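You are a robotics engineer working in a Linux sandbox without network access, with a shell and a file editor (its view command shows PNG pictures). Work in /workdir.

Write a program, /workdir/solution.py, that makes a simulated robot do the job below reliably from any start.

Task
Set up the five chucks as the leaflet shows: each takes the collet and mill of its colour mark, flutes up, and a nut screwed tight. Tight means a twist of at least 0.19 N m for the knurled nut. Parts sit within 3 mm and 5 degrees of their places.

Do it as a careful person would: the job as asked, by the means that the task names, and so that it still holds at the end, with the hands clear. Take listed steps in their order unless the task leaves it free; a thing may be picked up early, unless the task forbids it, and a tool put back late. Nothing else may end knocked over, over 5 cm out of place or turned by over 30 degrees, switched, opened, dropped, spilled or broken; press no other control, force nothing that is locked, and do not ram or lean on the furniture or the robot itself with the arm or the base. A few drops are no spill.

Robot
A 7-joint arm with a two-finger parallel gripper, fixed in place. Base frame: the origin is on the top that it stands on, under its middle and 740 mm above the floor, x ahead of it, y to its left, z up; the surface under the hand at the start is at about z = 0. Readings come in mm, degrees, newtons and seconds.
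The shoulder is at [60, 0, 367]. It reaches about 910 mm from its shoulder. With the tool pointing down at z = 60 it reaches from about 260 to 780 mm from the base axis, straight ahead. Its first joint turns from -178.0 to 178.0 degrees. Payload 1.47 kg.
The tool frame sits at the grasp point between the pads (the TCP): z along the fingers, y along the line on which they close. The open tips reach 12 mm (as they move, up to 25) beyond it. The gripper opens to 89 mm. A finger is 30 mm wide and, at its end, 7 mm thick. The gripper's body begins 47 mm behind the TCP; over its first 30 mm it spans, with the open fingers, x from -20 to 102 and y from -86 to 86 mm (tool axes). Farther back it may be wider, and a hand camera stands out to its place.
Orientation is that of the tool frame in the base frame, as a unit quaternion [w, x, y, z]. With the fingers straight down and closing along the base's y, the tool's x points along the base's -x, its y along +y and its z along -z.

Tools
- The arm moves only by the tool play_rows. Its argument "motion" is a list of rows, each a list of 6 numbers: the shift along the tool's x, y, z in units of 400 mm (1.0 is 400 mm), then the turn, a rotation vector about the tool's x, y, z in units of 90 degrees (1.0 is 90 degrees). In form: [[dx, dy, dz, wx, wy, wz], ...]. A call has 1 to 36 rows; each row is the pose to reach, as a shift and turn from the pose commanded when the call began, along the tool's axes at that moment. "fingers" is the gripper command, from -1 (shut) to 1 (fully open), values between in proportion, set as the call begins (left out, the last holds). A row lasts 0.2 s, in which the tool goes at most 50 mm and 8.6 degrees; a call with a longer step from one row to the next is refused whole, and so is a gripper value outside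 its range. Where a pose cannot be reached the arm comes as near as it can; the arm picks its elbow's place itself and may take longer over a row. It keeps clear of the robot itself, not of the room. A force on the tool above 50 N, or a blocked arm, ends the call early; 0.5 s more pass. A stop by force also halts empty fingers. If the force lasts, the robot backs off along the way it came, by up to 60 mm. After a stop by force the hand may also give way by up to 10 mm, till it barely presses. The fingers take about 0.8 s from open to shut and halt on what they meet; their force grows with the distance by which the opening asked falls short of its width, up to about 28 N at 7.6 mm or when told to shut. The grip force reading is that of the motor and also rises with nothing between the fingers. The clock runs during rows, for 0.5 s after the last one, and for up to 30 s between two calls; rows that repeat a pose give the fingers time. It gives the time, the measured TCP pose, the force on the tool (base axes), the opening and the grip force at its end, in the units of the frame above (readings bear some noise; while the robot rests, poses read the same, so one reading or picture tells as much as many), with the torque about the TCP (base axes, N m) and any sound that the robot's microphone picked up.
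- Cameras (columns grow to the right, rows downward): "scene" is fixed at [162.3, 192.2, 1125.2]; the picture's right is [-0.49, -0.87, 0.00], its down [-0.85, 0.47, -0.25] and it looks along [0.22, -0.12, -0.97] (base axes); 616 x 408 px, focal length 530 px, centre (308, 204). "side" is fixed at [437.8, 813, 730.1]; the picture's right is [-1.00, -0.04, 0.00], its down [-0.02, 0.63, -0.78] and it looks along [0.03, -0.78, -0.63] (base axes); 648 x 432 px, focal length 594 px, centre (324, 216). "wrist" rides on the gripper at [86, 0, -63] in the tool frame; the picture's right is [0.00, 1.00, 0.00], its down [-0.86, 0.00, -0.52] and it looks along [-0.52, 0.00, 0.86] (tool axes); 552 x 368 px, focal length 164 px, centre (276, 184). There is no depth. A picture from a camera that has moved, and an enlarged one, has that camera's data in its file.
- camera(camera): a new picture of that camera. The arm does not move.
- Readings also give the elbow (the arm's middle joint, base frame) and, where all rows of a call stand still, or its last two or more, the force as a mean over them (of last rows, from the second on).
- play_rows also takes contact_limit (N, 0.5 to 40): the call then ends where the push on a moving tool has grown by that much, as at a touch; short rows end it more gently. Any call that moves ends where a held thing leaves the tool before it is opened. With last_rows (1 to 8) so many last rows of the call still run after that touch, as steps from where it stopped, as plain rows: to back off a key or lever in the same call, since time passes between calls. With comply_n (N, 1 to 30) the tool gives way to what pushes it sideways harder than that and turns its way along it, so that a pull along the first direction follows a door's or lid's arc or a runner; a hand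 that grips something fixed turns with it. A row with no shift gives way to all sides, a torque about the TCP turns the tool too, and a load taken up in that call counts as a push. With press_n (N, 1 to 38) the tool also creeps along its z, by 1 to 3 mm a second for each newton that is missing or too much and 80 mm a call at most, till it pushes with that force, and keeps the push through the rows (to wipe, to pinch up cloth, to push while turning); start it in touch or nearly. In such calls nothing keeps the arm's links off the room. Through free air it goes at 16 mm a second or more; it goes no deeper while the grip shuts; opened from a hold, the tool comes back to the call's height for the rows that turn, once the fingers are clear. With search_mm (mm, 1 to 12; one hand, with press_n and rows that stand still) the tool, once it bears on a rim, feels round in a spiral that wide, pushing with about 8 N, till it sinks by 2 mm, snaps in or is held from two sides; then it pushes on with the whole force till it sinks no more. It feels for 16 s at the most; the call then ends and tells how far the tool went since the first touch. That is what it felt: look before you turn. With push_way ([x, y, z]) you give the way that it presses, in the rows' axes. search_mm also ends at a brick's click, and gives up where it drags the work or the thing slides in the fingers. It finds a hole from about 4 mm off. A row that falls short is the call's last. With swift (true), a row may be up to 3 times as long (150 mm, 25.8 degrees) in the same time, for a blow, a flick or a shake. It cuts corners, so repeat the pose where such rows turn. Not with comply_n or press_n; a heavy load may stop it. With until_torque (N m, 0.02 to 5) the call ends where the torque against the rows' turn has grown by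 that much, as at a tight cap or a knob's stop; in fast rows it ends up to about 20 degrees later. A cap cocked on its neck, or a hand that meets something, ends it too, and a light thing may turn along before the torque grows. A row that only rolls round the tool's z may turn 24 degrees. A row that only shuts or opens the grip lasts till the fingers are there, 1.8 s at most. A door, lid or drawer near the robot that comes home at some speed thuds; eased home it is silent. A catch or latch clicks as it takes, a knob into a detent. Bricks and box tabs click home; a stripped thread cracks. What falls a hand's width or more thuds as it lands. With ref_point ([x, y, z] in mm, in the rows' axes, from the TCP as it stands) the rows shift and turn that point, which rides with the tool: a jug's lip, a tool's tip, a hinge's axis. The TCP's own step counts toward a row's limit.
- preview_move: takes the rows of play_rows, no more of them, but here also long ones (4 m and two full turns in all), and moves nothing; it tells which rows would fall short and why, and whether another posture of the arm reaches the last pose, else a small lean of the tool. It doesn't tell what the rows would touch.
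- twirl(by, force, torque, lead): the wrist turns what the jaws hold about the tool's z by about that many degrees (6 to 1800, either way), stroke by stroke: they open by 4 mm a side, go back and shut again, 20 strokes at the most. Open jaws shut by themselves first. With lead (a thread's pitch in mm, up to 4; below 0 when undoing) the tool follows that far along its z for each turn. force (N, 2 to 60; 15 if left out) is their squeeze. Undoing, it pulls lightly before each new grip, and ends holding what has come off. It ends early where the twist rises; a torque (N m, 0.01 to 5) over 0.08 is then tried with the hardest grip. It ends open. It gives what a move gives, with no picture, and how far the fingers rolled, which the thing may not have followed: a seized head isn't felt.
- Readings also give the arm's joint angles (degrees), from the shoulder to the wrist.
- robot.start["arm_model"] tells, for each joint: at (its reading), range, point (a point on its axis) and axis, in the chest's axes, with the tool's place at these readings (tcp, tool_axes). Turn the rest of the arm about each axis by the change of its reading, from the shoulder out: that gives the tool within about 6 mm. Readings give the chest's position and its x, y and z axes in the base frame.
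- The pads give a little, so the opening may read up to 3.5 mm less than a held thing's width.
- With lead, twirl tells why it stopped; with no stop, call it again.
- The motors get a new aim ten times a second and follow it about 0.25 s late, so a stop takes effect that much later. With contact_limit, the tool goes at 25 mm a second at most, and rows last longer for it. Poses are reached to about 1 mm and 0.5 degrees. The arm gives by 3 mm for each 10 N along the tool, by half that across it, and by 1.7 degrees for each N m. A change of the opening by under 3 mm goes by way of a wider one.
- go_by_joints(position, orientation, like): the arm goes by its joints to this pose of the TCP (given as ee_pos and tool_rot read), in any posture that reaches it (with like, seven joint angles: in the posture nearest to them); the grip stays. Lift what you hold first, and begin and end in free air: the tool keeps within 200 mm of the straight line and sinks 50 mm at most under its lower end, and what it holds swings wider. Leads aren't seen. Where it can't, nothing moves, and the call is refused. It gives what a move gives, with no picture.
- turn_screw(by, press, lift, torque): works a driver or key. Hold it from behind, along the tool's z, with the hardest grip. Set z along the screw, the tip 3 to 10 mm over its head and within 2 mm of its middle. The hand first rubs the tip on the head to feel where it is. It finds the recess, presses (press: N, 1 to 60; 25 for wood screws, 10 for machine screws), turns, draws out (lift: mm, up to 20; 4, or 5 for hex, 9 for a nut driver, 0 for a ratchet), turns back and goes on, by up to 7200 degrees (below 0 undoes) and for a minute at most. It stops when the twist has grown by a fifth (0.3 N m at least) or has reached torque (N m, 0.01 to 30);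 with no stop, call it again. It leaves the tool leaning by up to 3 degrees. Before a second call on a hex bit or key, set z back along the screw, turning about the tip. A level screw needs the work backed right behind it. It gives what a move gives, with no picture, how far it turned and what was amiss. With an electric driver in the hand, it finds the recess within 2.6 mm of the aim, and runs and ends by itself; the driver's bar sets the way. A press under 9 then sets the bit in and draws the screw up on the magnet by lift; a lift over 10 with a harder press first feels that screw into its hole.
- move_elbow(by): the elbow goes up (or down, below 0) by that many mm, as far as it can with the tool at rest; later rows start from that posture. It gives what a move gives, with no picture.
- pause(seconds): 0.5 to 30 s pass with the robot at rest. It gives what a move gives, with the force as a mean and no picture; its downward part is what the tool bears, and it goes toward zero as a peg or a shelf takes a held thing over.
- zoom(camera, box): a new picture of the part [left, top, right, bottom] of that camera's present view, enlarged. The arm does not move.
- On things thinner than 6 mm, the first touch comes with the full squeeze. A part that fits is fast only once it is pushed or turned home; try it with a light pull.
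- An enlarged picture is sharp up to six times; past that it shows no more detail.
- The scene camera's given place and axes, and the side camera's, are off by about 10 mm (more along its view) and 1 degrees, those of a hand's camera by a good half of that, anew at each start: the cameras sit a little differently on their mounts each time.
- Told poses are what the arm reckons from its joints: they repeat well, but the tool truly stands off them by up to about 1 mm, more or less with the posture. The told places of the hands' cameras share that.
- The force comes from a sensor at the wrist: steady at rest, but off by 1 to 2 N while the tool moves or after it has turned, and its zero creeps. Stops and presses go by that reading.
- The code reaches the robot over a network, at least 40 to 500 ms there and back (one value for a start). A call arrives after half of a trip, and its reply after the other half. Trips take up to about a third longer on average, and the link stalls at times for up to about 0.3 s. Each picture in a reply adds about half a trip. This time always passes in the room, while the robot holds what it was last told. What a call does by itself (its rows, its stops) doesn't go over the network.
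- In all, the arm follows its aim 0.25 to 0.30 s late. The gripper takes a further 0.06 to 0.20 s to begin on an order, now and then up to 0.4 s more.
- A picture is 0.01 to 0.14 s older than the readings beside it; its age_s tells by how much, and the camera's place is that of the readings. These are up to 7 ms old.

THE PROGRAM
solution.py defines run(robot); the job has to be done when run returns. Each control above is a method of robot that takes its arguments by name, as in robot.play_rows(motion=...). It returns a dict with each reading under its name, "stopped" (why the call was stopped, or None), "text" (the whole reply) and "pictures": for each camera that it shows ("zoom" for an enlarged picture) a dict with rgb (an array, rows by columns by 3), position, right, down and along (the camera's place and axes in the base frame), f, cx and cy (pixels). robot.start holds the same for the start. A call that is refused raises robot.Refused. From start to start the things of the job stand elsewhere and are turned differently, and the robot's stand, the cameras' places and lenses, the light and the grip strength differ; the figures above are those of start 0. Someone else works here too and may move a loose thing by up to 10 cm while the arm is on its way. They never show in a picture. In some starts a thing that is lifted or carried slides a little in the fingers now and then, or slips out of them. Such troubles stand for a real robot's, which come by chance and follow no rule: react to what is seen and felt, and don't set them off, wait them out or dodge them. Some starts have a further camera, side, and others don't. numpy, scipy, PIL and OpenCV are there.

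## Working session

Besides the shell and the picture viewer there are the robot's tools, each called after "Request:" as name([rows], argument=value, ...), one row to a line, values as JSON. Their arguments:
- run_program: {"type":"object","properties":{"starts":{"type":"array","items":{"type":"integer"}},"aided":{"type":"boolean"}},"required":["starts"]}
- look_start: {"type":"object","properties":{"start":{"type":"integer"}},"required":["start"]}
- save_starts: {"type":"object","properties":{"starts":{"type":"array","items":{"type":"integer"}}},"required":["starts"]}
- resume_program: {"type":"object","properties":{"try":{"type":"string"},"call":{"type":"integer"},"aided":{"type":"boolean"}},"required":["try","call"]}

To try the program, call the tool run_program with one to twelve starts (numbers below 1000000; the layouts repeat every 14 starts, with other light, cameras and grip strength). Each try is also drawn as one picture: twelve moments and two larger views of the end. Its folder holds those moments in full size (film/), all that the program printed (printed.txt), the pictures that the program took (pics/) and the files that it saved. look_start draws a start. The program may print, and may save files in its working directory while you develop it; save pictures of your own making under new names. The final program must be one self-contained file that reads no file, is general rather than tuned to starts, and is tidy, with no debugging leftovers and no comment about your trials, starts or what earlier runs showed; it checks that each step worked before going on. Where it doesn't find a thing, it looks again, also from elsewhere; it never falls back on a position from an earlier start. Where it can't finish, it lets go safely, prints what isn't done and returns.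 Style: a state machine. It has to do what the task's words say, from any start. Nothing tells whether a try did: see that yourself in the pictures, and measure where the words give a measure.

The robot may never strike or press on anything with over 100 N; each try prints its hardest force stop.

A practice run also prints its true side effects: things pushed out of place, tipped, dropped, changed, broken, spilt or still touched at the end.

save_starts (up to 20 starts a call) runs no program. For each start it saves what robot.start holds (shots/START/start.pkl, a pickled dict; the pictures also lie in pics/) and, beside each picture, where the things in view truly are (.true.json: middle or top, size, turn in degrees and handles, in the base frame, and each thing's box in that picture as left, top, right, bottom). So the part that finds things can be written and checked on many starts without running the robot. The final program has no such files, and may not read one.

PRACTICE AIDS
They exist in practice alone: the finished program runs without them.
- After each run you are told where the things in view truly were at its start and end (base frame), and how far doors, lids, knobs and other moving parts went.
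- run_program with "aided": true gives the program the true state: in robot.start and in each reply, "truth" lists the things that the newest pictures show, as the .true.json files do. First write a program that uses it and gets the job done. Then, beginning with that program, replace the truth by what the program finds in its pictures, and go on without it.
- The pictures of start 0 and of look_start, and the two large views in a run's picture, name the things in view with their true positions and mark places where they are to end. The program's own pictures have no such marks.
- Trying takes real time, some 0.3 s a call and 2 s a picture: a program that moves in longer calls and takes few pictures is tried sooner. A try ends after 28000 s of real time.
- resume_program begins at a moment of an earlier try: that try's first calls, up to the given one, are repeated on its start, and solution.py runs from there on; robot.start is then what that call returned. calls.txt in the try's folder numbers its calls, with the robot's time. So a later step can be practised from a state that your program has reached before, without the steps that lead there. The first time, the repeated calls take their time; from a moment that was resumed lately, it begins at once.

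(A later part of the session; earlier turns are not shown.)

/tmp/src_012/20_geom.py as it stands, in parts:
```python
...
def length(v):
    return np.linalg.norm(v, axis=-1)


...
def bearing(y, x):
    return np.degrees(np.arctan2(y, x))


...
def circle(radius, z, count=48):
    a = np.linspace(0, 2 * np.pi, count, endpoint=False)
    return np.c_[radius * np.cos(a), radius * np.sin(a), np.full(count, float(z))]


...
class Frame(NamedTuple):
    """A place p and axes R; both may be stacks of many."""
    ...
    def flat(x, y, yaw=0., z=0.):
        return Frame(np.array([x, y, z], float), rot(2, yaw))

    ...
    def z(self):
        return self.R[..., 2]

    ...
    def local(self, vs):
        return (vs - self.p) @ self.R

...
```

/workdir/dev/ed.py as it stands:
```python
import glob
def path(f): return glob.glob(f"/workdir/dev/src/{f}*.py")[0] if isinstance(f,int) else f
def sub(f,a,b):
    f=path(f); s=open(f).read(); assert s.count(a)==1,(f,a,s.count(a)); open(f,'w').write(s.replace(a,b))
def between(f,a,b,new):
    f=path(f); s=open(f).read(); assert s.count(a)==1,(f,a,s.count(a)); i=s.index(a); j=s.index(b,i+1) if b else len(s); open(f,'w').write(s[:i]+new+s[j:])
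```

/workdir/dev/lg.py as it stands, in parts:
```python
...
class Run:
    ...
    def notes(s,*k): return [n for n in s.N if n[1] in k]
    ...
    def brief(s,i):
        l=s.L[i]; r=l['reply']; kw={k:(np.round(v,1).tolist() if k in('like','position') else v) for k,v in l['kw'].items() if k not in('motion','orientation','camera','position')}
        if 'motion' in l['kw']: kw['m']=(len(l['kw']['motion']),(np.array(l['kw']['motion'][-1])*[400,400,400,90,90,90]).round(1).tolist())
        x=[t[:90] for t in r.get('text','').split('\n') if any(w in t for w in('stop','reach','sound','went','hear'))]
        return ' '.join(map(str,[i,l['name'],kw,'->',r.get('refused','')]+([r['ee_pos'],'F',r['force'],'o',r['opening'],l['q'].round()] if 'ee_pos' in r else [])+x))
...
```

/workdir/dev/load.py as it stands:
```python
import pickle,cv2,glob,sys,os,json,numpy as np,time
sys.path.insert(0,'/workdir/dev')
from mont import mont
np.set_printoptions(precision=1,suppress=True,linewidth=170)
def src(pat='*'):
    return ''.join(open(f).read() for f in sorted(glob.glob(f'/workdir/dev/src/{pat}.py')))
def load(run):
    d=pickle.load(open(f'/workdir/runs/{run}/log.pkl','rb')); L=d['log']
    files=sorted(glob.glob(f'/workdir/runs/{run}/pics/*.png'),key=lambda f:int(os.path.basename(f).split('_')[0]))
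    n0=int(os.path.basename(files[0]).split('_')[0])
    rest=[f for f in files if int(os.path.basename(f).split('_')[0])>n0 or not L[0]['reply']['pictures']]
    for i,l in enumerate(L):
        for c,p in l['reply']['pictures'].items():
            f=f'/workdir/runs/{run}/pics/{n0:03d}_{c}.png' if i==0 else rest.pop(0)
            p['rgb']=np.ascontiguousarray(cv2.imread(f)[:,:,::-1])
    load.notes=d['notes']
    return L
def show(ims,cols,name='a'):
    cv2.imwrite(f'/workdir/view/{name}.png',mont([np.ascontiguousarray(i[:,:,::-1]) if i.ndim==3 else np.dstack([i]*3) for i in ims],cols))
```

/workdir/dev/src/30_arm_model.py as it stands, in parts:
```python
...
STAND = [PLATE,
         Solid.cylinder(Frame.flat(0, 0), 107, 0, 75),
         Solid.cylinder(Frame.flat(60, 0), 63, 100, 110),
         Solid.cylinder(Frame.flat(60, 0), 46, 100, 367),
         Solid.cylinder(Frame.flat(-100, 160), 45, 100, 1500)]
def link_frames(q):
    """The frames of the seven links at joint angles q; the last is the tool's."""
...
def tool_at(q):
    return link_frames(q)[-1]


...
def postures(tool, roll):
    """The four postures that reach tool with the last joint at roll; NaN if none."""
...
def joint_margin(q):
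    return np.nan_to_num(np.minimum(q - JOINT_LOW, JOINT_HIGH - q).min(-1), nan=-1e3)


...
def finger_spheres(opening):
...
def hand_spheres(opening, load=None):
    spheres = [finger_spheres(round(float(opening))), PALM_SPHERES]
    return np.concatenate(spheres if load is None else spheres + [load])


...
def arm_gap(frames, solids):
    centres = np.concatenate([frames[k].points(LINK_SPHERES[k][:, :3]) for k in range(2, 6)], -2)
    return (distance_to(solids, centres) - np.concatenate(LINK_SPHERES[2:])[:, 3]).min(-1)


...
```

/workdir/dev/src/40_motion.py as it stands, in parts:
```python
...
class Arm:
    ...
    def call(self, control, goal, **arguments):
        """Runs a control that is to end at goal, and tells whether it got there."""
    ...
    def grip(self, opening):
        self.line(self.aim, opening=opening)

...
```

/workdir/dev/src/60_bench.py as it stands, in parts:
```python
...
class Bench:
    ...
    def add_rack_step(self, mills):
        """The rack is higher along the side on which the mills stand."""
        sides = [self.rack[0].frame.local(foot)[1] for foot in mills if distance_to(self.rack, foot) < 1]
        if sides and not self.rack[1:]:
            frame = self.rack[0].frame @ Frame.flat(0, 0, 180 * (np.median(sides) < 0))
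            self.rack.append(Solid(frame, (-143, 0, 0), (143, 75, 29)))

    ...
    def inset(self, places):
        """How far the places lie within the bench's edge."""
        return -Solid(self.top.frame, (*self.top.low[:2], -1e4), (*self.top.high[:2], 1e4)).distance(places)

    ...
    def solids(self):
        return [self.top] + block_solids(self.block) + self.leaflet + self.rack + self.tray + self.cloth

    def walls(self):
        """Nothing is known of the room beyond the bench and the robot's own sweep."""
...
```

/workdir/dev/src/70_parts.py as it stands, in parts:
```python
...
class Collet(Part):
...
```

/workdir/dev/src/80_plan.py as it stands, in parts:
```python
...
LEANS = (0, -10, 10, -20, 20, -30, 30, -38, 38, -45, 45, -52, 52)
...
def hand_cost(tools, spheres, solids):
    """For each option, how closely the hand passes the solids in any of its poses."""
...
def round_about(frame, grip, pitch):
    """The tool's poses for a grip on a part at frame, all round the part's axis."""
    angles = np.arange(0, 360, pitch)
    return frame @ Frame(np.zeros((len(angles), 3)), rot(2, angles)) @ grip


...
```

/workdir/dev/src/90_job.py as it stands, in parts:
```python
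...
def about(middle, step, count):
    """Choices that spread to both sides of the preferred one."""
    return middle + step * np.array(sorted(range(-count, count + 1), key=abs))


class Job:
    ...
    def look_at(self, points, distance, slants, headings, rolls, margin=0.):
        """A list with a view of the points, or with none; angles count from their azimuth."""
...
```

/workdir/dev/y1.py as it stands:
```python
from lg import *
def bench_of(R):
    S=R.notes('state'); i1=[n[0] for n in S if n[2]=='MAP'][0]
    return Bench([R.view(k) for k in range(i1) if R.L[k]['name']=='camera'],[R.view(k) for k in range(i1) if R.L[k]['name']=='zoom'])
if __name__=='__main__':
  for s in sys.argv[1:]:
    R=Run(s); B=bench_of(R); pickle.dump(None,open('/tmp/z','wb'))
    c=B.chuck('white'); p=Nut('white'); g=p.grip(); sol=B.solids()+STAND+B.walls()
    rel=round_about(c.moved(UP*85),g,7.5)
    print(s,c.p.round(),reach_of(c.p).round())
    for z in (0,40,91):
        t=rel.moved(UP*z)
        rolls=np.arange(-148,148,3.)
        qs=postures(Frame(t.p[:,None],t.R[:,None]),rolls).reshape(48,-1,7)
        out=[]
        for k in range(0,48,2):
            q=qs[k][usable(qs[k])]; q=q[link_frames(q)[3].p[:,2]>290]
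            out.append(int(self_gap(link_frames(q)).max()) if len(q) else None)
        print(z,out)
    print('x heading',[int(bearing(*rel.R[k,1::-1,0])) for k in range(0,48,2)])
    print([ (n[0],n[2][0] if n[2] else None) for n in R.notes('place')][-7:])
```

Request:
run_program(starts=[147,148,149,150,151,152,153], aided=true)

```text
start 147: the program ran to its end; ended at 1628 s after 933 calls; force stops 0; side effects: none; picture: runs/018_start147/film.png
truly, at the start (base frame, mm): chuck setting block middle [400.0, 53.0, 46.0], turned -135.0 degrees; red-topped collet middle [434.0, 334.0, 20.0], turned 102.0 degrees; red-banded mill middle [624.0, 337.0, 47.0], turned -135.0 degrees; yellow-topped collet middle [390.0, 213.0, 20.0], turned -68.0 degrees; yellow-banded mill middle [783.0, 179.0, 41.0], turned -135.0 degrees; green-topped collet middle [467.0, -48.0, 20.0], turned 124.0 degrees; green-banded mill middle [704.0, 258.0, 51.0], turned -135.0 degrees; blue-topped collet middle [597.0, 78.0, 20.0], turned -142.0 degrees; blue-banded mill middle [664.0, 298.0, 43.0], turned -135.0 degrees; white-topped collet middle [827.0, 268.0, 20.0], turned -25.0 degrees; white-banded mill middle [743.0, 218.0, 48.0], turned -135.0 degrees; knurled nut middle [174.0, -113.0, 19.0], turned -135.0 degrees; knurled nut middle [407.0, -321.0, 11.0], turned -128.0 degrees; knurled nut middle [275.0, 100.0, 11.0], turned 76.0 degrees; knurled nut middle [44.0, -297.0, 11.0], turned -121.0 degrees; knurled nut middle [279.0, -305.0, 18.0], turned -131.0 degrees
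truly, at the end (base frame, mm): chuck setting block middle [400.0, 53.0, 46.0], turned -135.0 degrees; red-topped collet middle [515.0, 169.0, 82.0], turned 74.0 degrees; red-banded mill middle [552.0, 213.0, 6.0], turned -138.0 degrees; yellow-topped collet middle [458.0, 111.0, 82.0], turned -103.0 degrees; yellow-banded mill middle [458.0, 112.0, 98.0], turned -132.0 degrees; green-topped collet middle [400.0, 53.0, 82.0], turned 99.0 degrees; green-banded mill middle [400.0, 53.0, 108.0], turned -180.0 degrees; blue-topped collet middle [341.0, -5.0, 82.0], turned -121.0 degrees; blue-banded mill middle [341.0, -4.0, 100.0], turned -24.0 degrees; white-topped collet middle [283.0, -63.0, 82.0], turned 142.0 degrees; white-banded mill middle [283.0, -63.0, 105.0], turned -53.0 degrees; knurled nut middle [342.0, -5.0, 92.0], turned 8.0 degrees; knurled nut middle [400.0, 53.0, 92.0], turned 93.0 degrees; knurled nut middle [275.0, 100.0, 11.0], turned 76.0 degrees; knurled nut middle [284.0, -63.0, 92.0], turned 117.0 degrees; knurled nut middle [457.0, 111.0, 91.0], turned 36.0 degrees
calibrate: the block's labels are not where they were
calibrate: the block's labels are not where they were
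grasp: a straight move ended early (stopped in row 1: the held thing left the tool; the commanded pose is now the measured one)
carry: the collet of the white chuck has left the fingers
grasp: the hand met something on its way to the collet of the white chuck
grasp: the hand met something on its way to the collet of the white chuck
carry: a move by the joints ended early (the held thing left the tool; the commanded pose is now the measured one)
nudge: the hand cannot get round the mill of the red chuck
carry: a move by the joints ended early (the held thing left the tool; the commanded pose is now the measured one)
nudge: the hand cannot get round the mill of the red chuck
nudge: the hand cannot get round the mill of the red chuck
nudge: the hand cannot get round the mill of the red chuck
nudge: the hand cannot get round the mill of the red chuck
approach: the nut of the yellow chuck rests otherwise than was thought
not done: the mill of the red chuck
not done: the nut of the red chuck
calls 934 wall 2102 cpu 406 MB 341

start 148: the program ran to its end; ended at 1300 s after 587 calls; force stops 0; side effects: none; picture: runs/018_start148/film.png
truly, at the start (base frame, mm): chuck setting block middle [243.0, -340.0, 46.0], turned -85.0 degrees; red-topped collet middle [357.0, -354.0, 20.0], turned -9.0 degrees; red-banded mill middle [193.0, 16.0, 47.0], turned -86.0 degrees; yellow-topped collet middle [112.0, -296.0, 20.0], turned -140.0 degrees; yellow-banded mill middle [417.0, 32.0, 41.0], turned -86.0 degrees; green-topped collet middle [532.0, -69.0, 20.0], turned -21.0 degrees; green-banded mill middle [305.0, 24.0, 51.0], turned -86.0 degrees; blue-topped collet middle [108.0, -148.0, 20.0], turned 32.0 degrees; blue-banded mill middle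 [249.0, 20.0, 43.0], turned -86.0 degrees; white-topped collet middle [482.0, 115.0, 20.0], turned -32.0 degrees; white-banded mill middle [361.0, 28.0, 48.0], turned -86.0 degrees; knurled nut middle [190.0, -614.0, 19.0], turned -92.0 degrees; knurled nut middle [410.0, -615.0, 16.0], turned 89.0 degrees; knurled nut middle [275.0, -616.0, 19.0], turned -92.0 degrees; knurled nut middle [225.0, -746.0, 16.0], turned 130.0 degrees; knurled nut middle [401.0, -727.0, 16.0], turned 87.0 degrees
truly, at the end (base frame, mm): chuck setting block middle [243.0, -340.0, 46.0], turned -85.0 degrees; red-topped collet middle [229.0, -177.0, 82.0], turned 27.0 degrees; red-banded mill middle [229.0, -177.0, 104.0], turned -124.0 degrees; yellow-topped collet middle [236.0, -258.0, 82.0], turned -99.0 degrees; yellow-banded mill middle [236.0, -259.0, 98.0], turned -139.0 degrees; green-topped collet middle [243.0, -340.0, 82.0], turned -145.0 degrees; green-banded mill middle [243.0, -340.0, 108.0], turned 162.0 degrees; blue-topped collet middle [249.0, -422.0, 82.0], turned 41.0 degrees; blue-banded mill middle [249.0, -422.0, 100.0], turned -163.0 degrees; white-topped collet middle [256.0, -503.0, 82.0], turned -134.0 degrees; white-banded mill middle [256.0, -503.0, 105.0], turned -146.0 degrees; knurled nut middle [243.0, -340.0, 91.0], turned 18.0 degrees; knurled nut middle [250.0, -422.0, 92.0], turned 159.0 degrees; knurled nut middle [236.0, -258.0, 92.0], turned 71.0 degrees; knurled nut middle [256.0, -503.0, 92.0], turned -95.0 degrees; knurled nut middle [229.0, -176.0, 92.0], turned -122.0 degrees
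grasp: the fingers did not close on the collet of the white chuck
approach: the nut of the blue chuck rests otherwise than was thought
approach: the nut of the white chuck rests otherwise than was thought
approach: the nut of the red chuck rests otherwise than was thought
calls 588 wall 1744 cpu 216 MB 340

start 149: the program ran to its end; ended at 919 s after 529 calls; force stops 0; side effects: none; picture: runs/018_start149/film.png
truly, at the start (base frame, mm): chuck setting block middle [351.0, 28.0, 46.0], turned -136.0 degrees; red-topped collet middle [538.0, 44.0, 20.0], turned 82.0 degrees; red-banded mill middle [589.0, 302.0, 47.0], turned -135.0 degrees; yellow-topped collet middle [473.0, 327.0, 20.0], turned 86.0 degrees; yellow-banded mill middle [747.0, 144.0, 41.0], turned -135.0 degrees; green-topped collet middle [474.0, -21.0, 20.0], turned -48.0 degrees; green-banded mill middle [668.0, 223.0, 51.0], turned -135.0 degrees; blue-topped collet middle [770.0, 13.0, 20.0], turned 59.0 degrees; blue-banded mill middle [629.0, 262.0, 43.0], turned -135.0 degrees; white-topped collet middle [761.0, 225.0, 20.0], turned -23.0 degrees; white-banded mill middle [708.0, 183.0, 48.0], turned -135.0 degrees; knurled nut middle [138.0, -152.0, 19.0], turned -135.0 degrees; knurled nut middle [73.0, -395.0, 11.0], turned 41.0 degrees; knurled nut middle [198.0, -212.0, 19.0], turned -135.0 degrees; knurled nut middle [332.0, -158.0, 11.0], turned -117.0 degrees; knurled nut middle [329.0, -371.0, 11.0], turned -58.0 degrees
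truly, at the end (base frame, mm): chuck setting block middle [351.0, 28.0, 46.0], turned -136.0 degrees; red-topped collet middle [469.0, 143.0, 82.0], turned 94.0 degrees; red-banded mill middle [469.0, 143.0, 104.0], turned -120.0 degrees; yellow-topped collet middle [410.0, 85.0, 82.0], turned 68.0 degrees; yellow-banded mill middle [410.0, 85.0, 98.0], turned -135.0 degrees; green-topped collet middle [351.0, 28.0, 82.0], turned -53.0 degrees; green-banded mill middle [351.0, 28.0, 108.0], turned -150.0 degrees; blue-topped collet middle [292.0, -28.0, 82.0], turned 91.0 degrees; blue-banded mill middle [292.0, -28.0, 100.0], turned -143.0 degrees; white-topped collet middle [232.0, -86.0, 82.0], turned -167.0 degrees; white-banded mill middle [232.0, -86.0, 105.0], turned 61.0 degrees; knurled nut middle [292.0, -29.0, 92.0], turned 66.0 degrees; knurled nut middle [233.0, -86.0, 91.0], turned -30.0 degrees; knurled nut middle [351.0, 28.0, 92.0], turned 79.0 degrees; knurled nut middle [409.0, 85.0, 92.0], turned -2.0 degrees; knurled nut middle [468.0, 142.0, 92.0], turned 131.0 degrees
calls 530 wall 1434 cpu 154 MB 237

start 150: the program ran to its end; ended at 942 s after 543 calls; force stops 0; side effects: none; picture: runs/018_start150/film.png
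truly, at the start (base frame, mm): chuck setting block middle [344.0, 36.0, 46.0], turned -122.0 degrees; red-topped collet middle [770.0, 8.0, 20.0], turned -67.0 degrees; red-banded mill middle [589.0, 302.0, 47.0], turned -135.0 degrees; yellow-topped collet middle [532.0, 245.0, 25.0], turned -135.0 degrees; yellow-banded mill middle [747.0, 144.0, 41.0], turned -135.0 degrees; green-topped collet middle [572.0, 206.0, 25.0], turned -135.0 degrees; green-banded mill middle [668.0, 223.0, 51.0], turned -135.0 degrees; blue-topped collet middle [790.0, 234.0, 20.0], turned 143.0 degrees; blue-banded mill middle [629.0, 262.0, 43.0], turned -135.0 degrees; white-topped collet middle [507.0, 314.0, 20.0], turned -11.0 degrees; white-banded mill middle [708.0, 183.0, 48.0], turned -135.0 degrees; knurled nut middle [110.0, -167.0, 19.0], turned -130.0 degrees; knurled nut middle [92.0, -255.0, 19.0], turned -130.0 degrees; knurled nut middle [198.0, -287.0, 19.0], turned 31.0 degrees; knurled nut middle [132.0, -408.0, 11.0], turned -17.0 degrees; knurled nut middle [302.0, -386.0, 11.0], turned 58.0 degrees
truly, at the end (base frame, mm): chuck setting block middle [344.0, 36.0, 46.0], turned -122.0 degrees; red-topped collet middle [430.0, 176.0, 82.0], turned 40.0 degrees; red-banded mill middle [430.0, 176.0, 104.0], turned -135.0 degrees; yellow-topped collet middle [387.0, 106.0, 82.0], turned -115.0 degrees; yellow-banded mill middle [387.0, 106.0, 98.0], turned -144.0 degrees; green-topped collet middle [344.0, 37.0, 82.0], turned -154.0 degrees; green-banded mill middle [344.0, 37.0, 108.0], turned -135.0 degrees; blue-topped collet middle [301.0, -33.0, 82.0], turned -120.0 degrees; blue-banded mill middle [301.0, -33.0, 100.0], turned -150.0 degrees; white-topped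 collet middle [258.0, -103.0, 82.0], turned 80.0 degrees; white-banded mill middle [258.0, -103.0, 105.0], turned -172.0 degrees; knurled nut middle [257.0, -103.0, 91.0], turned 58.0 degrees; knurled nut middle [300.0, -33.0, 92.0], turned 101.0 degrees; knurled nut middle [387.0, 106.0, 92.0], turned -133.0 degrees; knurled nut middle [430.0, 176.0, 92.0], turned -123.0 degrees; knurled nut middle [344.0, 36.0, 92.0], turned -128.0 degrees
calls 544 wall 1362 cpu 143 MB 319

start 151: the program ran to its end; ended at 928 s after 540 calls; force stops 0; side effects: none; picture: runs/018_start151/film.png
truly, at the start (base frame, mm): chuck setting block middle [337.0, 21.0, 46.0], turned -132.0 degrees; red-topped collet middle [529.0, 61.0, 20.0], turned 149.0 degrees; red-banded mill middle [589.0, 302.0, 47.0], turned -135.0 degrees; yellow-topped collet middle [789.0, 255.0, 20.0], turned -156.0 degrees; yellow-banded mill middle [747.0, 144.0, 41.0], turned -135.0 degrees; green-topped collet middle [414.0, -59.0, 20.0], turned 52.0 degrees; green-banded mill middle [668.0, 223.0, 51.0], turned -135.0 degrees; blue-topped collet middle [324.0, 196.0, 20.0], turned 75.0 degrees; blue-banded mill middle [629.0, 262.0, 43.0], turned -135.0 degrees; white-topped collet middle [415.0, 285.0, 20.0], turned -153.0 degrees; white-banded mill middle [708.0, 183.0, 48.0], turned -135.0 degrees; knurled nut middle [138.0, -152.0, 19.0], turned -135.0 degrees; knurled nut middle [353.0, -381.0, 11.0], turned 17.0 degrees; knurled nut middle [361.0, -140.0, 11.0], turned 75.0 degrees; knurled nut middle [205.0, -451.0, 11.0], turned -1.0 degrees; knurled nut middle [219.0, -302.0, 19.0], turned 167.0 degrees
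truly, at the end (base frame, mm): chuck setting block middle [337.0, 21.0, 46.0], turned -132.0 degrees; red-topped collet middle [447.0, 144.0, 82.0], turned 168.0 degrees; red-banded mill middle [447.0, 144.0, 104.0], turned -120.0 degrees; yellow-topped collet middle [392.0, 82.0, 82.0], turned 124.0 degrees; yellow-banded mill middle [392.0, 82.0, 98.0], turned -120.0 degrees; green-banded mill middle [338.0, 21.0, 108.0], turned -150.0 degrees; blue-topped collet middle [283.0, -40.0, 82.0], turned 89.0 degrees; blue-banded mill middle [283.0, -40.0, 100.0], turned -128.0 degrees; white-topped collet middle [228.0, -102.0, 82.0], turned -2.0 degrees; white-banded mill middle [228.0, -102.0, 105.0], turned 68.0 degrees; knurled nut middle [228.0, -102.0, 91.0], turned -98.0 degrees; knurled nut middle [337.0, 21.0, 92.0], turned -168.0 degrees; knurled nut middle [446.0, 143.0, 92.0], turned -162.0 degrees; knurled nut middle [392.0, 82.0, 92.0], turned -122.0 degrees; knurled nut middle [283.0, -40.0, 92.0], turned 38.0 degrees; leaflet middle [548.0, -163.0, 133.0], turned -135.0 degrees
grasp: the fingers did not close on the collet of the red chuck
calls 541 wall 1425 cpu 159 MB 325

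start 152: the program ran to its end; ended at 1006 s after 540 calls; force stops 0; side effects: none; picture: runs/018_start152/film.png
truly, at the start (base frame, mm): chuck setting block middle [399.0, 71.0, 46.0], turned -137.0 degrees; red-topped collet middle [828.0, 16.0, 20.0], turned -176.0 degrees; red-banded mill middle [621.0, 351.0, 47.0], turned -133.0 degrees; yellow-topped collet middle [597.0, 118.0, 20.0], turned -18.0 degrees; yellow-banded mill middle [785.0, 199.0, 41.0], turned -133.0 degrees; green-topped collet middle [325.0, 156.0, 20.0], turned 10.0 degrees; green-banded mill middle [703.0, 275.0, 51.0], turned -133.0 degrees; blue-topped collet middle [785.0, 54.0, 20.0], turned -142.0 degrees; blue-banded mill middle [662.0, 313.0, 43.0], turned -133.0 degrees; white-topped collet middle [552.0, 389.0, 20.0], turned 62.0 degrees; white-banded mill middle [744.0, 237.0, 48.0], turned -133.0 degrees; knurled nut middle [218.0, 72.0, 11.0], turned 101.0 degrees; knurled nut middle [131.0, -213.0, 19.0], turned -122.0 degrees; knurled nut middle [355.0, -135.0, 11.0], turned 48.0 degrees; knurled nut middle [385.0, -349.0, 11.0], turned 122.0 degrees; knurled nut middle [258.0, -418.0, 11.0], turned -91.0 degrees
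truly, at the end (base frame, mm): chuck setting block middle [399.0, 71.0, 46.0], turned -137.0 degrees; red-topped collet middle [519.0, 182.0, 82.0], turned -108.0 degrees; red-banded mill middle [520.0, 181.0, 104.0], turned -148.0 degrees; yellow-topped collet middle [460.0, 127.0, 82.0], turned 19.0 degrees; yellow-banded mill middle [460.0, 127.0, 98.0], turned -133.0 degrees; green-topped collet middle [400.0, 70.0, 82.0], turned -18.0 degrees; green-banded mill middle [400.0, 71.0, 108.0], turned 174.0 degrees; blue-topped collet middle [339.0, 16.0, 82.0], turned 102.0 degrees; blue-banded mill middle [338.0, 15.0, 100.0], turned -167.0 degrees; white-topped collet middle [279.0, -40.0, 82.0], turned -95.0 degrees; white-banded mill middle [279.0, -40.0, 105.0], turned -35.0 degrees; knurled nut middle [399.0, 71.0, 91.0], turned -150.0 degrees; knurled nut middle [279.0, -41.0, 91.0], turned 57.0 degrees; knurled nut middle [339.0, 15.0, 92.0], turned -168.0 degrees; knurled nut middle [460.0, 126.0, 92.0], turned -59.0 degrees; knurled nut middle [520.0, 182.0, 92.0], turned 118.0 degrees
grasp: the fingers did not close on the collet of the white chuck
calls 541 wall 1528 cpu 149 MB 332

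start 153: the program ran to its end; ended at 1264 s after 695 calls; force stops 0; side effects: none; picture: runs/018_start153/film.png
truly, at the start (base frame, mm): chuck setting block middle [370.0, -195.0, 46.0], turned 180.0 degrees; red-topped collet middle [528.0, -313.0, 20.0], turned 20.0 degrees; red-banded mill middle [730.0, -153.0, 47.0], turned 180.0 degrees; yellow-topped collet middle [476.0, -22.0, 20.0], turned -118.0 degrees; yellow-banded mill middle [730.0, -377.0, 41.0], turned 180.0 degrees; green-topped collet middle [295.0, -297.0, 20.0], turned -105.0 degrees; green-banded mill middle [730.0, -265.0, 51.0], turned 180.0 degrees; blue-topped collet middle [724.0, 32.0, 20.0], turned 48.0 degrees; blue-banded mill middle [730.0, -209.0, 43.0], turned 180.0 degrees; white-topped collet middle [650.0, -540.0, 20.0], turned 133.0 degrees; white-banded mill middle [730.0, -321.0, 48.0], turned 180.0 degrees; knurled nut middle [98.0, -175.0, 19.0], turned 176.0 degrees; knurled nut middle [15.0, -212.0, 19.0], turned 176.0 degrees; knurled nut middle [92.0, -260.0, 19.0], turned 176.0 degrees; knurled nut middle [-130.0, -306.0, 11.0], turned -165.0 degrees; knurled nut middle [23.0, -384.0, 17.0], turned -156.0 degrees
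truly, at the end (base frame, mm): chuck setting block middle [370.0, -195.0, 46.0], turned 180.0 degrees; red-topped collet middle [534.0, -195.0, 82.0], turned 36.0 degrees; red-banded mill middle [535.0, -196.0, 104.0], turned 165.0 degrees; yellow-topped collet middle [452.0, -195.0, 82.0], turned -163.0 degrees; yellow-banded mill middle [452.0, -195.0, 98.0], turned -158.0 degrees; green-topped collet middle [370.0, -195.0, 82.0], turned -69.0 degrees; green-banded mill middle [371.0, -196.0, 108.0], turned 179.0 degrees; blue-topped collet middle [288.0, -195.0, 82.0], turned 19.0 degrees; blue-banded mill middle [288.0, -195.0, 100.0], turned -173.0 degrees; white-topped collet middle [656.0, -598.0, 20.0], turned 132.0 degrees; white-banded mill middle [730.0, -321.0, 48.0], turned 180.0 degrees; knurled nut middle [98.0, -175.0, 19.0], turned 176.0 degrees; knurled nut middle [452.0, -195.0, 92.0], turned 64.0 degrees; knurled nut middle [370.0, -195.0, 92.0], turned -10.0 degrees; knurled nut middle [534.0, -195.0, 92.0], turned 45.0 degrees; knurled nut middle [288.0, -195.0, 91.0], turned 5.0 degrees
grasp: the fingers did not close on the collet of the white chuck
search: a move by the joints ended early (None)
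search: a move by the joints ended early (None)
search: a move by the joints ended early (None)
search: a move by the joints ended early (None)
nudge: the hand cannot get round the collet of the white chuck
nudge: the hand cannot get round the collet of the white chuck
nudge: the hand cannot get round the collet of the white chuck
nudge: the hand cannot get round the collet of the white chuck
approach: the nut of the blue chuck rests otherwise than was thought
not done: the collet of the white chuck
not done: the mill of the white chuck
not done: the nut of the white chuck
calls 696 wall 1746 cpu 394 MB 374
```

```bash
cd /workdir/dev && python - <<'E' | cut -c1-260
from lg import *
R=Run('018_153')
for n in R.notes('trouble','examine','nudge'): print(n[0],n[1],[x.p.round().tolist() if isinstance(x,Frame) else x for x in n[2:6]])
n=[n for n in R.notes('trouble') if n[2]=='SEARCH']
for m in n[:2]:
    print(R.brief(m[0]-2)); print(R.brief(m[0]-1)); print(R.L[m[0]-1]['kw']['position'])
print(R.L[n[0][0]-1]['reply']['text'])
E
```

```text
145 trouble ['GRASP', 'the fingers did not close on the collet of the white chuck']
195 trouble ['SEARCH', 'a move by the joints ended early (None)']
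242 trouble ['SEARCH', 'a move by the joints ended early (None)']
290 examine ['collet', 'white', [215.0, -559.0, 12.0], np.float64(0.2958695240861777)]
294 trouble ['SEARCH', 'a move by the joints ended early (None)']
342 trouble ['SEARCH', 'a move by the joints ended early (None)']
392 examine ['collet', 'white', [656.0, -598.0, -1.0], np.float64(1.160528239345177)]
392 nudge [[inf, None, None, 0.0]]
392 trouble ['NUDGE', 'the hand cannot get round the collet of the white chuck']
397 examine ['collet', 'white', [656.0, -597.0, 0.0], np.float64(1.2098280545348192)]
397 nudge [[inf, None, None, 0.0]]
397 trouble ['NUDGE', 'the hand cannot get round the collet of the white chuck']
401 examine ['collet', 'white', [656.0, -597.0, -0.0], np.float64(1.190928147064673)]
401 nudge [[inf, None, None, 0.0]]
401 trouble ['NUDGE', 'the hand cannot get round the collet of the white chuck']
405 examine ['collet', 'white', [656.0, -597.0, -0.0], np.float64(1.1900169806552994)]
405 nudge [[inf, None, None, 0.0]]
405 trouble ['NUDGE', 'the hand cannot get round the collet of the white chuck']
409 examine ['collet', 'white', [656.0, -597.0, -0.0], np.float64(1.1898088759158911)]
489 trouble ['APPROACH', 'the nut of the blue chuck rests otherwise than was thought']
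193 go_by_joints {'like': [-39.5, 54.7, -2.5, 43.8, -29.4, 46.0, -10.5]} ->  [643.5, -588.6, 379.6] F [1.0, 1.7, -0.4] o 88.1 [-39.  54.  -3.  44. -30.  46. -10.]
194 go_by_joints {'like': [-32.8, 66.8, -4.5, 52.3, -37.5, 46.9, -2.5]} ->  [647.0, -520.4, 159.5] F [2.3, 2.0, 2.1] o 88.1 [-31.  66.  -8.  53. -34.  46.  -4.]
[643.1183925973827, -516.5907111295355, 144.03631395732822]
240 go_by_joints {'like': [-38.0, 55.3, -5.8, 43.2, -25.6, 45.4, -12.0]} ->  [648.8, -585.8, 378.2] F [1.2, 2.1, -0.5] o 88.1 [-38.  56.  -7.  42. -24.  46. -13.]
241 go_by_joints {'like': [-31.2, 67.4, -7.7, 51.7, -33.7, 46.4, -4.0]} ->  [650.1, -518.9, 159.1] F [1.8, 2.1, 2.5] o 88.1 [-31.  66.  -9.  52. -33.  46.  -4.]
[644.993994222302, -516.6038912224433, 144.04662893999014]
time: 335.0
ee_pos: [647.0, -520.4, 159.5]
tool_rot: [0.318, 0.945, -0.073, 0.021]
force: [2.3, 2.0, 2.1]
wrist_torque: [-0.13, 0.28, -0.19]
opening: 88.1
grasp_force: 0.5
joint angles: [-31.3, 65.9, -8.0, 52.6, -33.7, 45.5, -3.8]
elbow: [303.0, -156.1, 438.9]
chest position: [-0.2, 0.0, 367.1]
chest axes: [[1.0, 0.0001, 0.0002], [-0.0001, 1.0, -0.0002], [-0.0002, 0.0002, 1.0]]
```

View /workdir/runs/018_start153/film.png

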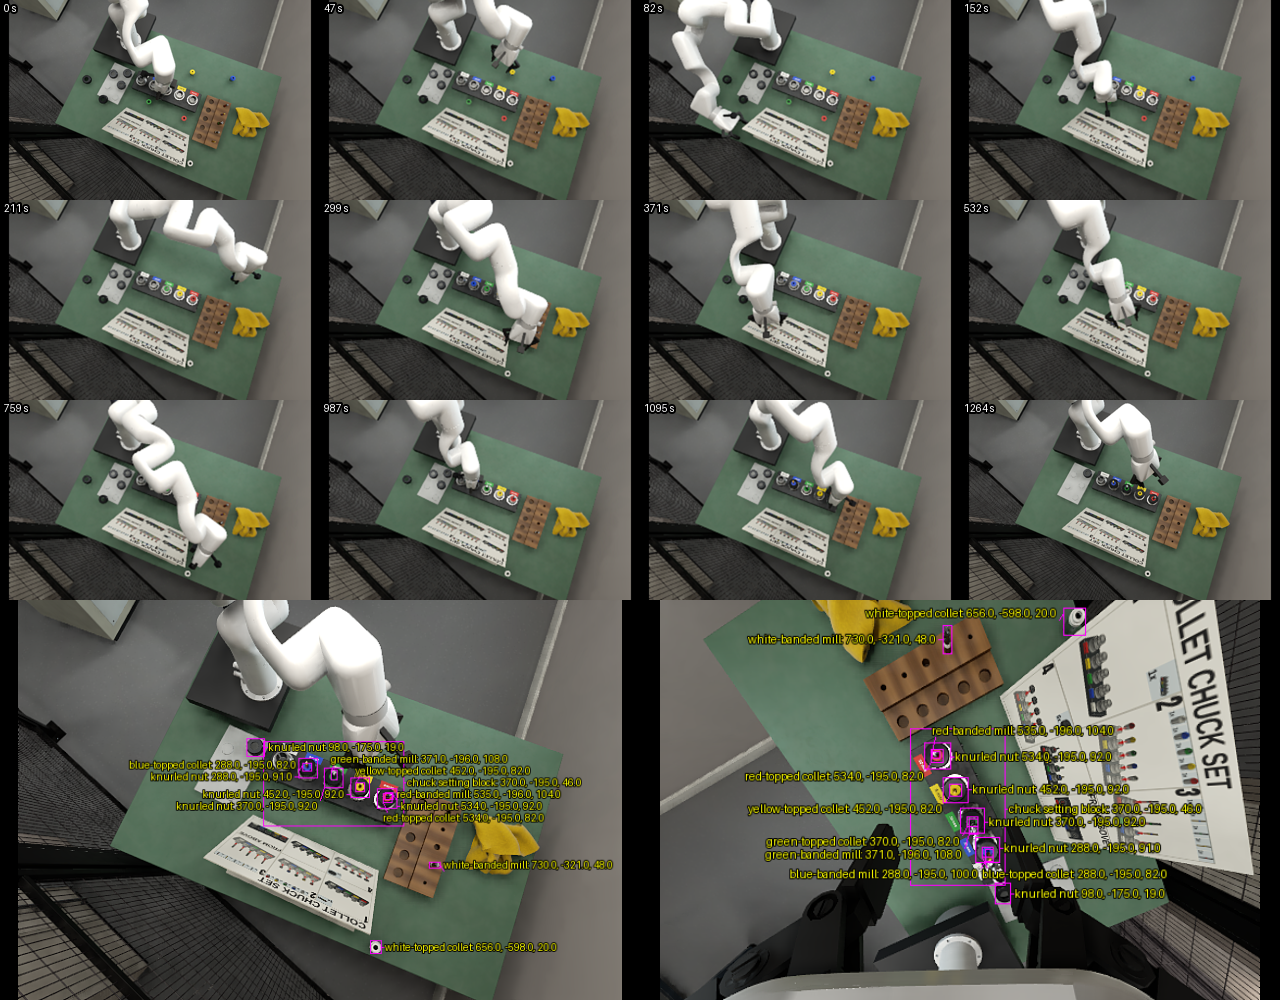

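```bash
cd /workdir/dev && python lg.py 018_153 143 148 | cut -c1-200; python lg.py 018_153 192 199 | cut -c1-200;  python - <<'E' | cut -c1-260
from lg import *
for d in sorted(glob.glob('/workdir/runs/01[78]_start*')):
    L=pickle.load(open(d+'/log.pkl','rb'))['log']
    E=[(i,np.round(np.array(l['reply']['ee_pos'])-l['kw']['position']).tolist()) for i,l in enumerate(L) if l['name']=='go_by_joints' and 'ee_pos' in l['reply'] and not l['reply']['stopped']]
    print(d[-3:],len(E),[e for e in E if length(np.array(e[1]))>3.5])
R=Run('018_153'); print([R.L[i]['reply'].get('time') for i in range(190,197)])
E
```

```text
143 play_rows {'contact_limit': 5, 'm': (1, [-20.2, 0.0, 15.8, 0.0, 0.0, 0.0])} ->  [649.0, -524.5, 44.4] F [-0.2, -0.2, 0.0] o 44.4 [-16.  88. -42.  48. -16.  31.  90.]
144 play_rows {'fingers': -1.0, 'm': (1, [0.0, 0.0, 0.0, 0.0, 0.0, 0.0])} ->  [648.9, -524.4, 44.0] F [-0.1, -0.2, -0.2] o 0.0 [-17.  88. -42.  48. -16.  31.  90.]
  # ['trouble', 'GRASP', 'the fingers did not close on the collet of the white chuck']
  # ['state', 'RECOVER', 'collet of the white chuck']
145 pause {'seconds': 0.5} ->  [648.8, -524.4, 43.9] F [-0.1, -0.2, -0.1] o 0.0 [-17.  88. -42.  48. -16.  31.  90.]
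146 play_rows {'fingers': -0.05405405405405406, 'm': (1, [0.0, 0.0, 0.0, 0.0, 0.0, 0.0])} ->  [648.8, -524.4, 43.9] F [-0.1, -0.2, -0.2] o 42.3 [-17.  88. -42.  48. -16.  31.  90.]
147 play_rows {'m': (2, [20.2, 0.0, -15.8, 0.0, 0.0, 0.0])} ->  [649.5, -524.2, 69.6] F [0.0, -0.2, -0.2] o 42.3 [-15.  84. -42.  53. -16.  30.  89.]
192 go_by_joints {'like': [-68.6, 21.7, 12.6, 89.6, -24.2, 88.9, 52.8]} ->  [250.5, -470.9, 325.4] F [-0.6, -0.6, -2.5] o 88.1 [-70.  22.  14.  90. -24.  89.  53.]
193 go_by_joints {'like': [-39.5, 54.7, -2.5, 43.8, -29.4, 46.0, -10.5]} ->  [643.5, -588.6, 379.6] F [1.0, 1.7, -0.4] o 88.1 [-39.  54.  -3.  44. -30.  46. -10.]
194 go_by_joints {'like': [-32.8, 66.8, -4.5, 52.3, -37.5, 46.9, -2.5]} ->  [647.0, -520.4, 159.5] F [2.3, 2.0, 2.1] o 88.1 [-31.  66.  -8.  53. -34.  46.  -4.]
  # ['trouble', 'SEARCH', 'a move by the joints ended early (None)']
  # ['state', 'RECOVER', 'collet of the white chuck']
195 pause {'seconds': 0.5} ->  [642.3, -516.8, 144.9] F [1.3, 2.0, -1.1] o 88.1 [-31.  66.  -8.  53. -34.  46.  -3.]
196 play_rows {'fingers': -0.05405405405405406, 'm': (1, [0.0, 0.0, 0.0, 0.0, 0.0, 0.0])} ->  [643.1, -516.3, 144.6] F [1.3, 2.0, -1.1] o 42.3 [-31.  67.  -8.  53. -34.  46.  -4.]
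  # ['state', 'RECHECK', 'collet of the white chuck']
  # ['state', 'SURVEY', 'collet of the white chuck']
197 go_by_joints {'like': [-36.8, 40.5, 1.4, 75.0, -24.0, 22.7, -1.6]} ->  [699.7, -472.6, 344.5] F [0.5, 1.0, 0.7] o 42.3 [-37.  41.   2.  75. -25.  23.  -1.]
198 go_by_joints {'like': [-50.0, -17.4, 0.0, 129.4, -0.0, 48.0, 0.0]} ->  [358.6, -356.2, 399.0] F [-0.3, 0.2, 0.6] o 42.3 [-48. -18.  -2. 130.  -0.  48.   0.]
140 106 []
141 109 []
142 87 []
143 120 []
144 91 []
145 465 []
146 97 []
147 287 []
148 111 []
149 98 []
150 97 []
151 99 []
152 107 []
153 196 [(194, [4.0, -4.0, 15.0]), (241, [5.0, -2.0, 15.0]), (293, [5.0, -4.0, 17.0]), (341, [4.0, -3.0, 14.0])]
[319.1, None, 331.8, 334.0, 335.0, 336.1, 338.2]
```

```bash
cd /workdir/dev && sed -n '/^def leaflet_solids/,/^def panel_edges/p' src/60_bench.py; sed -n 1,7p src/60_bench.py; sed -n 1,100p src/30_arm_model.py
```

```text
def leaflet_solids(frame):
    return [Solid(frame @ PANEL, (-211, -1, 0), (211, 6, 298)), Solid(frame, (-211, -97, 0), (211, 97, 6)),
            Solid(frame, (-135, -40, 0), (135, 90, 120)), Solid(frame, (-135, 0, 0), (135, 60, 220))]


def block_solids(frame):
    solids = [Solid(frame, (-210, -60, 0), (210, 60, 34))]
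    for x in CHUCK_X:
        chuck = frame @ Frame.flat(x, 0)
        solids += [Solid.cylinder(chuck, 32, 34, 60), Solid.cylinder(chuck, 22, 60, 92)]
    return solids


def panel_edges():
# ---------------------------------------------------------------- fixtures

COLOURS = ("red", "yellow", "green", "blue", "white")
CHUCK_X, LABEL_Z = 82. * np.arange(-2, 3), 34.2
PANEL = Frame(np.array([0., -97., 3.]), rot(0, -28))


# --------------------------------------------------------- model of the arm

SHOULDER = np.array([60., 0., 367.])
UPPER, UPPER_OFFSET, FORE, FORE_OFFSET = 293., 52.5, 342.5, 77.5
WRIST_TO_TOOL = np.array([-76., 0., 246.8])
JOINT_LOW = np.array([-175., -116, -175, -3, -175, -60, -175])
JOINT_HIGH = np.array([175., 118, 175, 181, 175, 178, 175])
WIDE = 88.
PLATE = Solid(Frame.flat(0, 0), (-145, -128, 75), (135, 205, 100))
STAND = [PLATE,
         Solid.cylinder(Frame.flat(0, 0), 107, 0, 75),
         Solid.cylinder(Frame.flat(60, 0), 63, 100, 110),
         Solid.cylinder(Frame.flat(60, 0), 46, 100, 367),
         Solid.cylinder(Frame.flat(-100, 160), 45, 100, 1500)]


def link_frames(q):
    """The frames of the seven links at joint angles q; the last is the tool's."""
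    q = np.asarray(q, float)
    R1 = rot(2, q[..., 0])
    R2 = R1 @ rot(1, q[..., 1])
    R3 = R2 @ rot(2, q[..., 2])
    R4 = R3 @ rot(1, q[..., 3])
    R5 = R4 @ rot(2, q[..., 4])
    R6 = R5 @ rot(1, q[..., 5])
    elbow = SHOULDER + R3 @ [UPPER_OFFSET, 0, UPPER]
    wrist = elbow + R4 @ [-FORE_OFFSET, 0, FORE]
    shoulder = np.broadcast_to(SHOULDER, elbow.shape)
    return [Frame(shoulder, R1), Frame(shoulder, R2), Frame(elbow, R3), Frame(elbow, R4),
            Frame(wrist, R5), Frame(wrist, R6),
            Frame(wrist + R6 @ WRIST_TO_TOOL, R6 @ rot(2, q[..., 6] + 180))]


def tool_at(q):
    return link_frames(q)[-1]


def drift(readings, errors):
    """What takes a told pose to the true one, if the joints' readings have these errors."""
    return tool_at(readings + errors) @ tool_at(readings).inverse()


def postures(tool, roll):
    """The four postures that reach tool with the last joint at roll; NaN if none."""
    R6 = tool.R @ rot(2, 180 - roll)
    span = tool.p - R6 @ WRIST_TO_TOOL - SHOULDER
    way = unit(span)
    upper, fore = np.hypot(UPPER, UPPER_OFFSET), np.hypot(FORE, FORE_OFFSET)
    crank = np.arctan2(FORE_OFFSET, FORE)
    found = []
    with np.errstate(invalid='ignore', divide='ignore'):
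        bend = np.arccos((length(span) ** 2 - upper ** 2 - fore ** 2) / (2 * upper * fore))
        q4 = np.degrees(bend + np.arctan2(UPPER_OFFSET, UPPER) + crank)
        cone = np.arctan2(upper * np.sin(bend), fore + upper * np.cos(bend)) + crank
        along = (R6[..., 1] * way).sum(-1)
        across = R6[..., 1] - along[..., None] * way
        share = (-along / (length(across) * np.tan(cone)))[..., None]
        across = unit(across)
        for side in (1, -1):
            out = share * across + side * np.sqrt(1 - share ** 2) * np.cross(way, across)
            z4 = np.cos(cone)[..., None] * way + np.sin(cone)[..., None] * out
            y4 = np.cross(way, out)
            R4 = np.stack([np.cross(y4, z4), y4, z4], -1)
            R3, W = R4 @ rot(1, -q4), transposed(R4) @ R6
            q1 = bearing(R3[..., 1, 2], R3[..., 0, 2])
            q2 = angle_between(R3[..., 2], UP)
            q3 = bearing(R3[..., 2, 1], -R3[..., 2, 0])
            rest = [q4, bearing(-W[..., 0, 1], W[..., 1, 1]), bearing(-W[..., 2, 0], W[..., 2, 2]),
                    np.broadcast_to(roll, q1.shape)]
            found.append(np.stack([q1, q2, q3] + rest, -1))
            found.append(np.stack([wrap(q1 + 180), -q2, wrap(q3 + 180)] + rest, -1))
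    return np.stack(found, -2)


def nearest_posture(tool, q):
    """The posture nearest to q that reaches tool with the same last joint."""
    options = postures(tool, q[..., 6])
    change = np.nan_to_num(np.abs(options - q[..., None, :]).max(-1), nan=1e3)
    return np.take_along_axis(options, change.argmin(-1)[..., None, None], -2)[..., 0, :]


def plain_posture(azimuth, reach, height, lean=0., roll=0.):
    """The arm in one upright plane, with the tool leaning outward by lean."""
    tool = Frame(np.array([SHOULDER[0] + reach, 0., height]), rot(1, -lean) @ rot(0, 180))
    options = postures(tool, np.array(0.))
    q = options[np.nan_to_num(np.abs(options[:, [0, 2, 4]]).sum(1), nan=1e3).argmin()]
    return q + [azimuth, 0, 0, 0, 0, 0, roll]


def joint_margin(q):
    return np.nan_to_num(np.minimum(q - JOINT_LOW, JOINT_HIGH - q).min(-1), nan=-1e3)


def azimuth_of(point):
    return bearing(point[..., 1] - SHOULDER[1], point[..., 0] - SHOULDER[0])


def reach_of(point):
    return length(point[..., :2] - SHOULDER[:2])
```

```bash
cd /workdir/dev && cat >> y1.py <<'E'
def cached_bench(R):
    s=R.name.replace('start','')
    try: return pickle.load(open(f'/tmp/B_{s}.pkl','rb'))
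    except Exception:
        B=bench_of(R); B.add_rack_step([x[2].p for x in R.notes('found')[0][2] if x[0]=='mill' and x[2]])
        for c in (Bench,Frame,Solid): c.__module__='lg'
        pickle.dump(B,open(f'/tmp/B_{s}.pkl','wb')); return B
E
cat > p1.py <<'E'
from y1 import *
import lg
R=Run('018_153'); B=cached_bench(R); print(B.leaflet[1].frame.p,bearing(*B.leaflet[1].frame.R[1::-1,0]),B.leaflet[1].frame.local(np.array([656,-598,0.])),B.inset(np.array([[656,-598,0.]])))
p=Collet('white'); p.frame=Frame.flat(656,-598); sol=B.solids()+STAND+B.walls()
for lean in LEANS+(-60,60,-70,70):
    g=p.grip(lean,0); G=round_about(p.frame,g,3.75); hc=hand_cost([G],np.r_[hand_spheres(44),finger_spheres(32)],sol)
    rolls=np.arange(-148,148,1.5); qs=postures(Frame(G.p[:,None],G.R[:,None]),rolls).reshape(96,-1,7)
    q=qs[np.isfinite(hc)].reshape(-1,7); q=q[joint_margin(q)>5]
    if len(q):
        ag=arm_gap(link_frames(q),sol); k=ag>5
        print(lean,np.isfinite(hc).sum(),len(q),'q4max',q[:,3].max().round(),'gapmax',ag.max().round(), k.any() and q[k][q[k,3].argmax()].round())
E
python p1.py
```

```text
[ 381.3 -482.4    0. ] 177.90574923964763 [-278.8  105.5    0. ] [32.]
38 63 287 q4max 34.0 gapmax -32.0 False
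-45 45 172 q4max 44.0 gapmax -38.0 False
45 53 659 q4max 46.0 gapmax -38.0 False
52 37 314 q4max 49.0 gapmax -37.0 False
60 34 285 q4max 47.0 gapmax -38.0 False
```

```bash
cd /workdir/dev && cat > /tmp/e.py <<'E'
from ed import *
between(40,'''        try:
            return self.call("go_by_joints"''','''        except NoWay:
            if np.abs''','''        try:
            arrived = self.call("go_by_joints", tool_at(goal), position=told.p.tolist(),
                                orientation=quaternion.tolist(), like=goal.tolist())
            return arrived or not self.reply["stopped"] and self.call("pause", tool_at(goal), seconds=1)
''')
between(90,'''            views += self.look_at(near + circle(12, 4, 8), 210''','''        frame, sureness = part.examine''','''            sight = partial(self.look_at, near + circle(12, 4, 8), margin=50)
            views += (sight(210, slants, about(heading, 25, 2), about(0, 30, 3))
                      or sight(320, about(slants[0], 12, 2), about(heading, 25, 3), about(0, 30, 3)))
''')
E
PYTHONPATH=. python /tmp/e.py; python - <<'E' | cut -c1-200
from lg import *
R=Run('018_147')
for n in R.notes('trouble','examine','nudge','mount'): print(n[0],n[1],[(x.p.round().tolist(),x.z.round(2).tolist()) if isinstance(x,Frame) else str(x)[:70] for x in n[2:6]])
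E
sed -n '/^def fit_block/,/^def fit_leaflet/p' src/60_bench.py; sed -n '/^class Bench/,/def holes/p' src/60_bench.py
```

```text
30 trouble ['CALIBRATE', "the block's labels are not where they were"]
58 trouble ['CALIBRATE', "the block's labels are not where they were"]
86 mount ['[ 5.6 -6.  12.3  0.4 -0.2  0.4  0.  -0.1 -0.   0.1 -0.1 -0.2  0. ]']
202 trouble ['GRASP', 'a straight move ended early (stopped in row 1: the held thing left the']
210 examine ['collet', 'white', ([891.0, 231.0, 12.0], [-0.82, -0.56, 0.15]), '1.1588230742451116']
221 trouble ['CARRY', 'the collet of the white chuck has left the fingers']
231 examine ['collet', 'white', ([889.0, 233.0, 11.0], [-0.86, -0.49, 0.15]), '1.2368661698409777']
238 trouble ['GRASP', 'the hand met something on its way to the collet of the white chuck']
288 examine ['collet', 'white', ([889.0, 233.0, 11.0], [-0.86, -0.49, 0.15]), '1.2413671970609002']
295 trouble ['GRASP', 'the hand met something on its way to the collet of the white chuck']
345 examine ['collet', 'white', ([889.0, 233.0, 11.0], [-0.86, -0.5, 0.15]), '1.2499506042473136']
378 trouble ['CARRY', 'a move by the joints ended early (the held thing left the tool; the co']
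425 examine ['mill', 'red', ([525.0, 245.0, 8.0], [0.64, -0.77, -0.0]), '1.3273095284538987']
425 nudge ['[inf, None, None, 0.0]']
425 trouble ['NUDGE', 'the hand cannot get round the mill of the red chuck']
429 examine ['mill', 'red', ([525.0, 243.0, 6.0], [0.65, -0.76, -0.0]), '1.461968137679779']
442 trouble ['CARRY', 'a move by the joints ended early (the held thing left the tool; the co']
452 examine ['mill', 'blue', ([546.0, 267.0, 22.0], [0.81, -0.58, -0.0]), '1.383638998685401']
536 nudge ['[inf, None, None, 0.0]']
536 trouble ['NUDGE', 'the hand cannot get round the mill of the red chuck']
541 examine ['mill', 'red', ([524.0, 241.0, 5.0], [0.68, -0.74, -0.0]), '1.4320169626258645']
541 nudge ['[inf, None, None, 0.0]']
541 trouble ['NUDGE', 'the hand cannot get round the mill of the red chuck']
545 examine ['mill', 'red', ([524.0, 241.0, 5.0], [0.68, -0.74, -0.0]), '1.4383955884558792']
545 nudge ['[inf, None, None, 0.0]']
545 trouble ['NUDGE', 'the hand cannot get round the mill of the red chuck']
591 examine ['mill', 'red', ([524.0, 241.0, 4.0], [0.67, -0.74, -0.0]), '1.4106871350191865']
591 nudge ['[inf, None, None, 0.0]']
591 trouble ['NUDGE', 'the hand cannot get round the mill of the red chuck']
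652 examine ['mill', 'red', ([547.0, 209.0, -21.0], [0.0, 0.0, 1.0]), '-0.1512216135948984']
756 trouble ['APPROACH', 'the nut of the yellow chuck rests otherwise than was thought']
def fit_block(views, block, screens, reaches, mount=None, least_share=.1):
    """The block's frame, fitted to its labels' edges; a mount is calibrated along with it."""
    def sightings(values):
        frame = block @ Frame.flat(*values[:3])
        return [(view, mount.true(view, values[3:]) if mount else view.camera, frame, label_edges) for view in views]

    for reach in reaches:
        start, spread = np.zeros(3), np.array([10, 10, 3])
        if mount:
            start, spread = np.r_[start, mount.error], np.r_[spread, mount.SPREAD]
        values, share = align(start, spread, sightings, [reach], screens + block_solids(block)[1:])
        block = block @ Frame.flat(*values[:3])
        if mount:
            mount.error = values[3:]
            mount.correct(views)
    note("block fit", values.round(2).tolist(), round(share, 2))
    if share < least_share:
        raise Trouble("the block's labels are not where they were")
    return block


def fit_leaflet(views, leaflet):
class Bench:
    """Where the bench and the big things on it stand."""

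    def __init__(self, wide_views, views, former=None):
        self.top = find_top(wide_views)
        leaflet = find_fixture(wide_views, self.top, LEAFLET_PATTERN, [], 360)
        self.leaflet = leaflet_solids(fit_leaflet(views, leaflet)) if leaflet else []
        self.screens = self.leaflet[:1] + STAND[:4]
        block, self.colours = find_block(views, self.screens)
        self.block = fit_block(views, block, self.screens, (7, 4, 2))
        rack, tray = (find_fixture(views, self.top, pattern, self.screens) for pattern in (RACK_PATTERN, TRAY_PATTERN))
        self.rack = [Solid(rack, (-143, -75, 0), (143, 75, 17))] if rack else []
        self.tray = [Solid(tray, (-115, -75, 0), (115, 75, 8)), Solid(tray, (-100, -58, 0), (100, 58, 12))] if tray else []
        self.cloth = find_cloth(views, self.top, self.screens)
        if former and self.rack and former.rack[1:]:
            self.add_rack_step([rack.p + former.rack[1].frame.R[:, 1]])

    def add_rack_step(self, mills):
        """The rack is higher along the side on which the mills stand."""
        sides = [self.rack[0].frame.local(foot)[1] for foot in mills if distance_to(self.rack, foot) < 1]
        if sides and not self.rack[1:]:
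            frame = self.rack[0].frame @ Frame.flat(0, 0, 180 * (np.median(sides) < 0))
            self.rack.append(Solid(frame, (-143, 0, 0), (143, 75, 29)))

    def holes(self):
```

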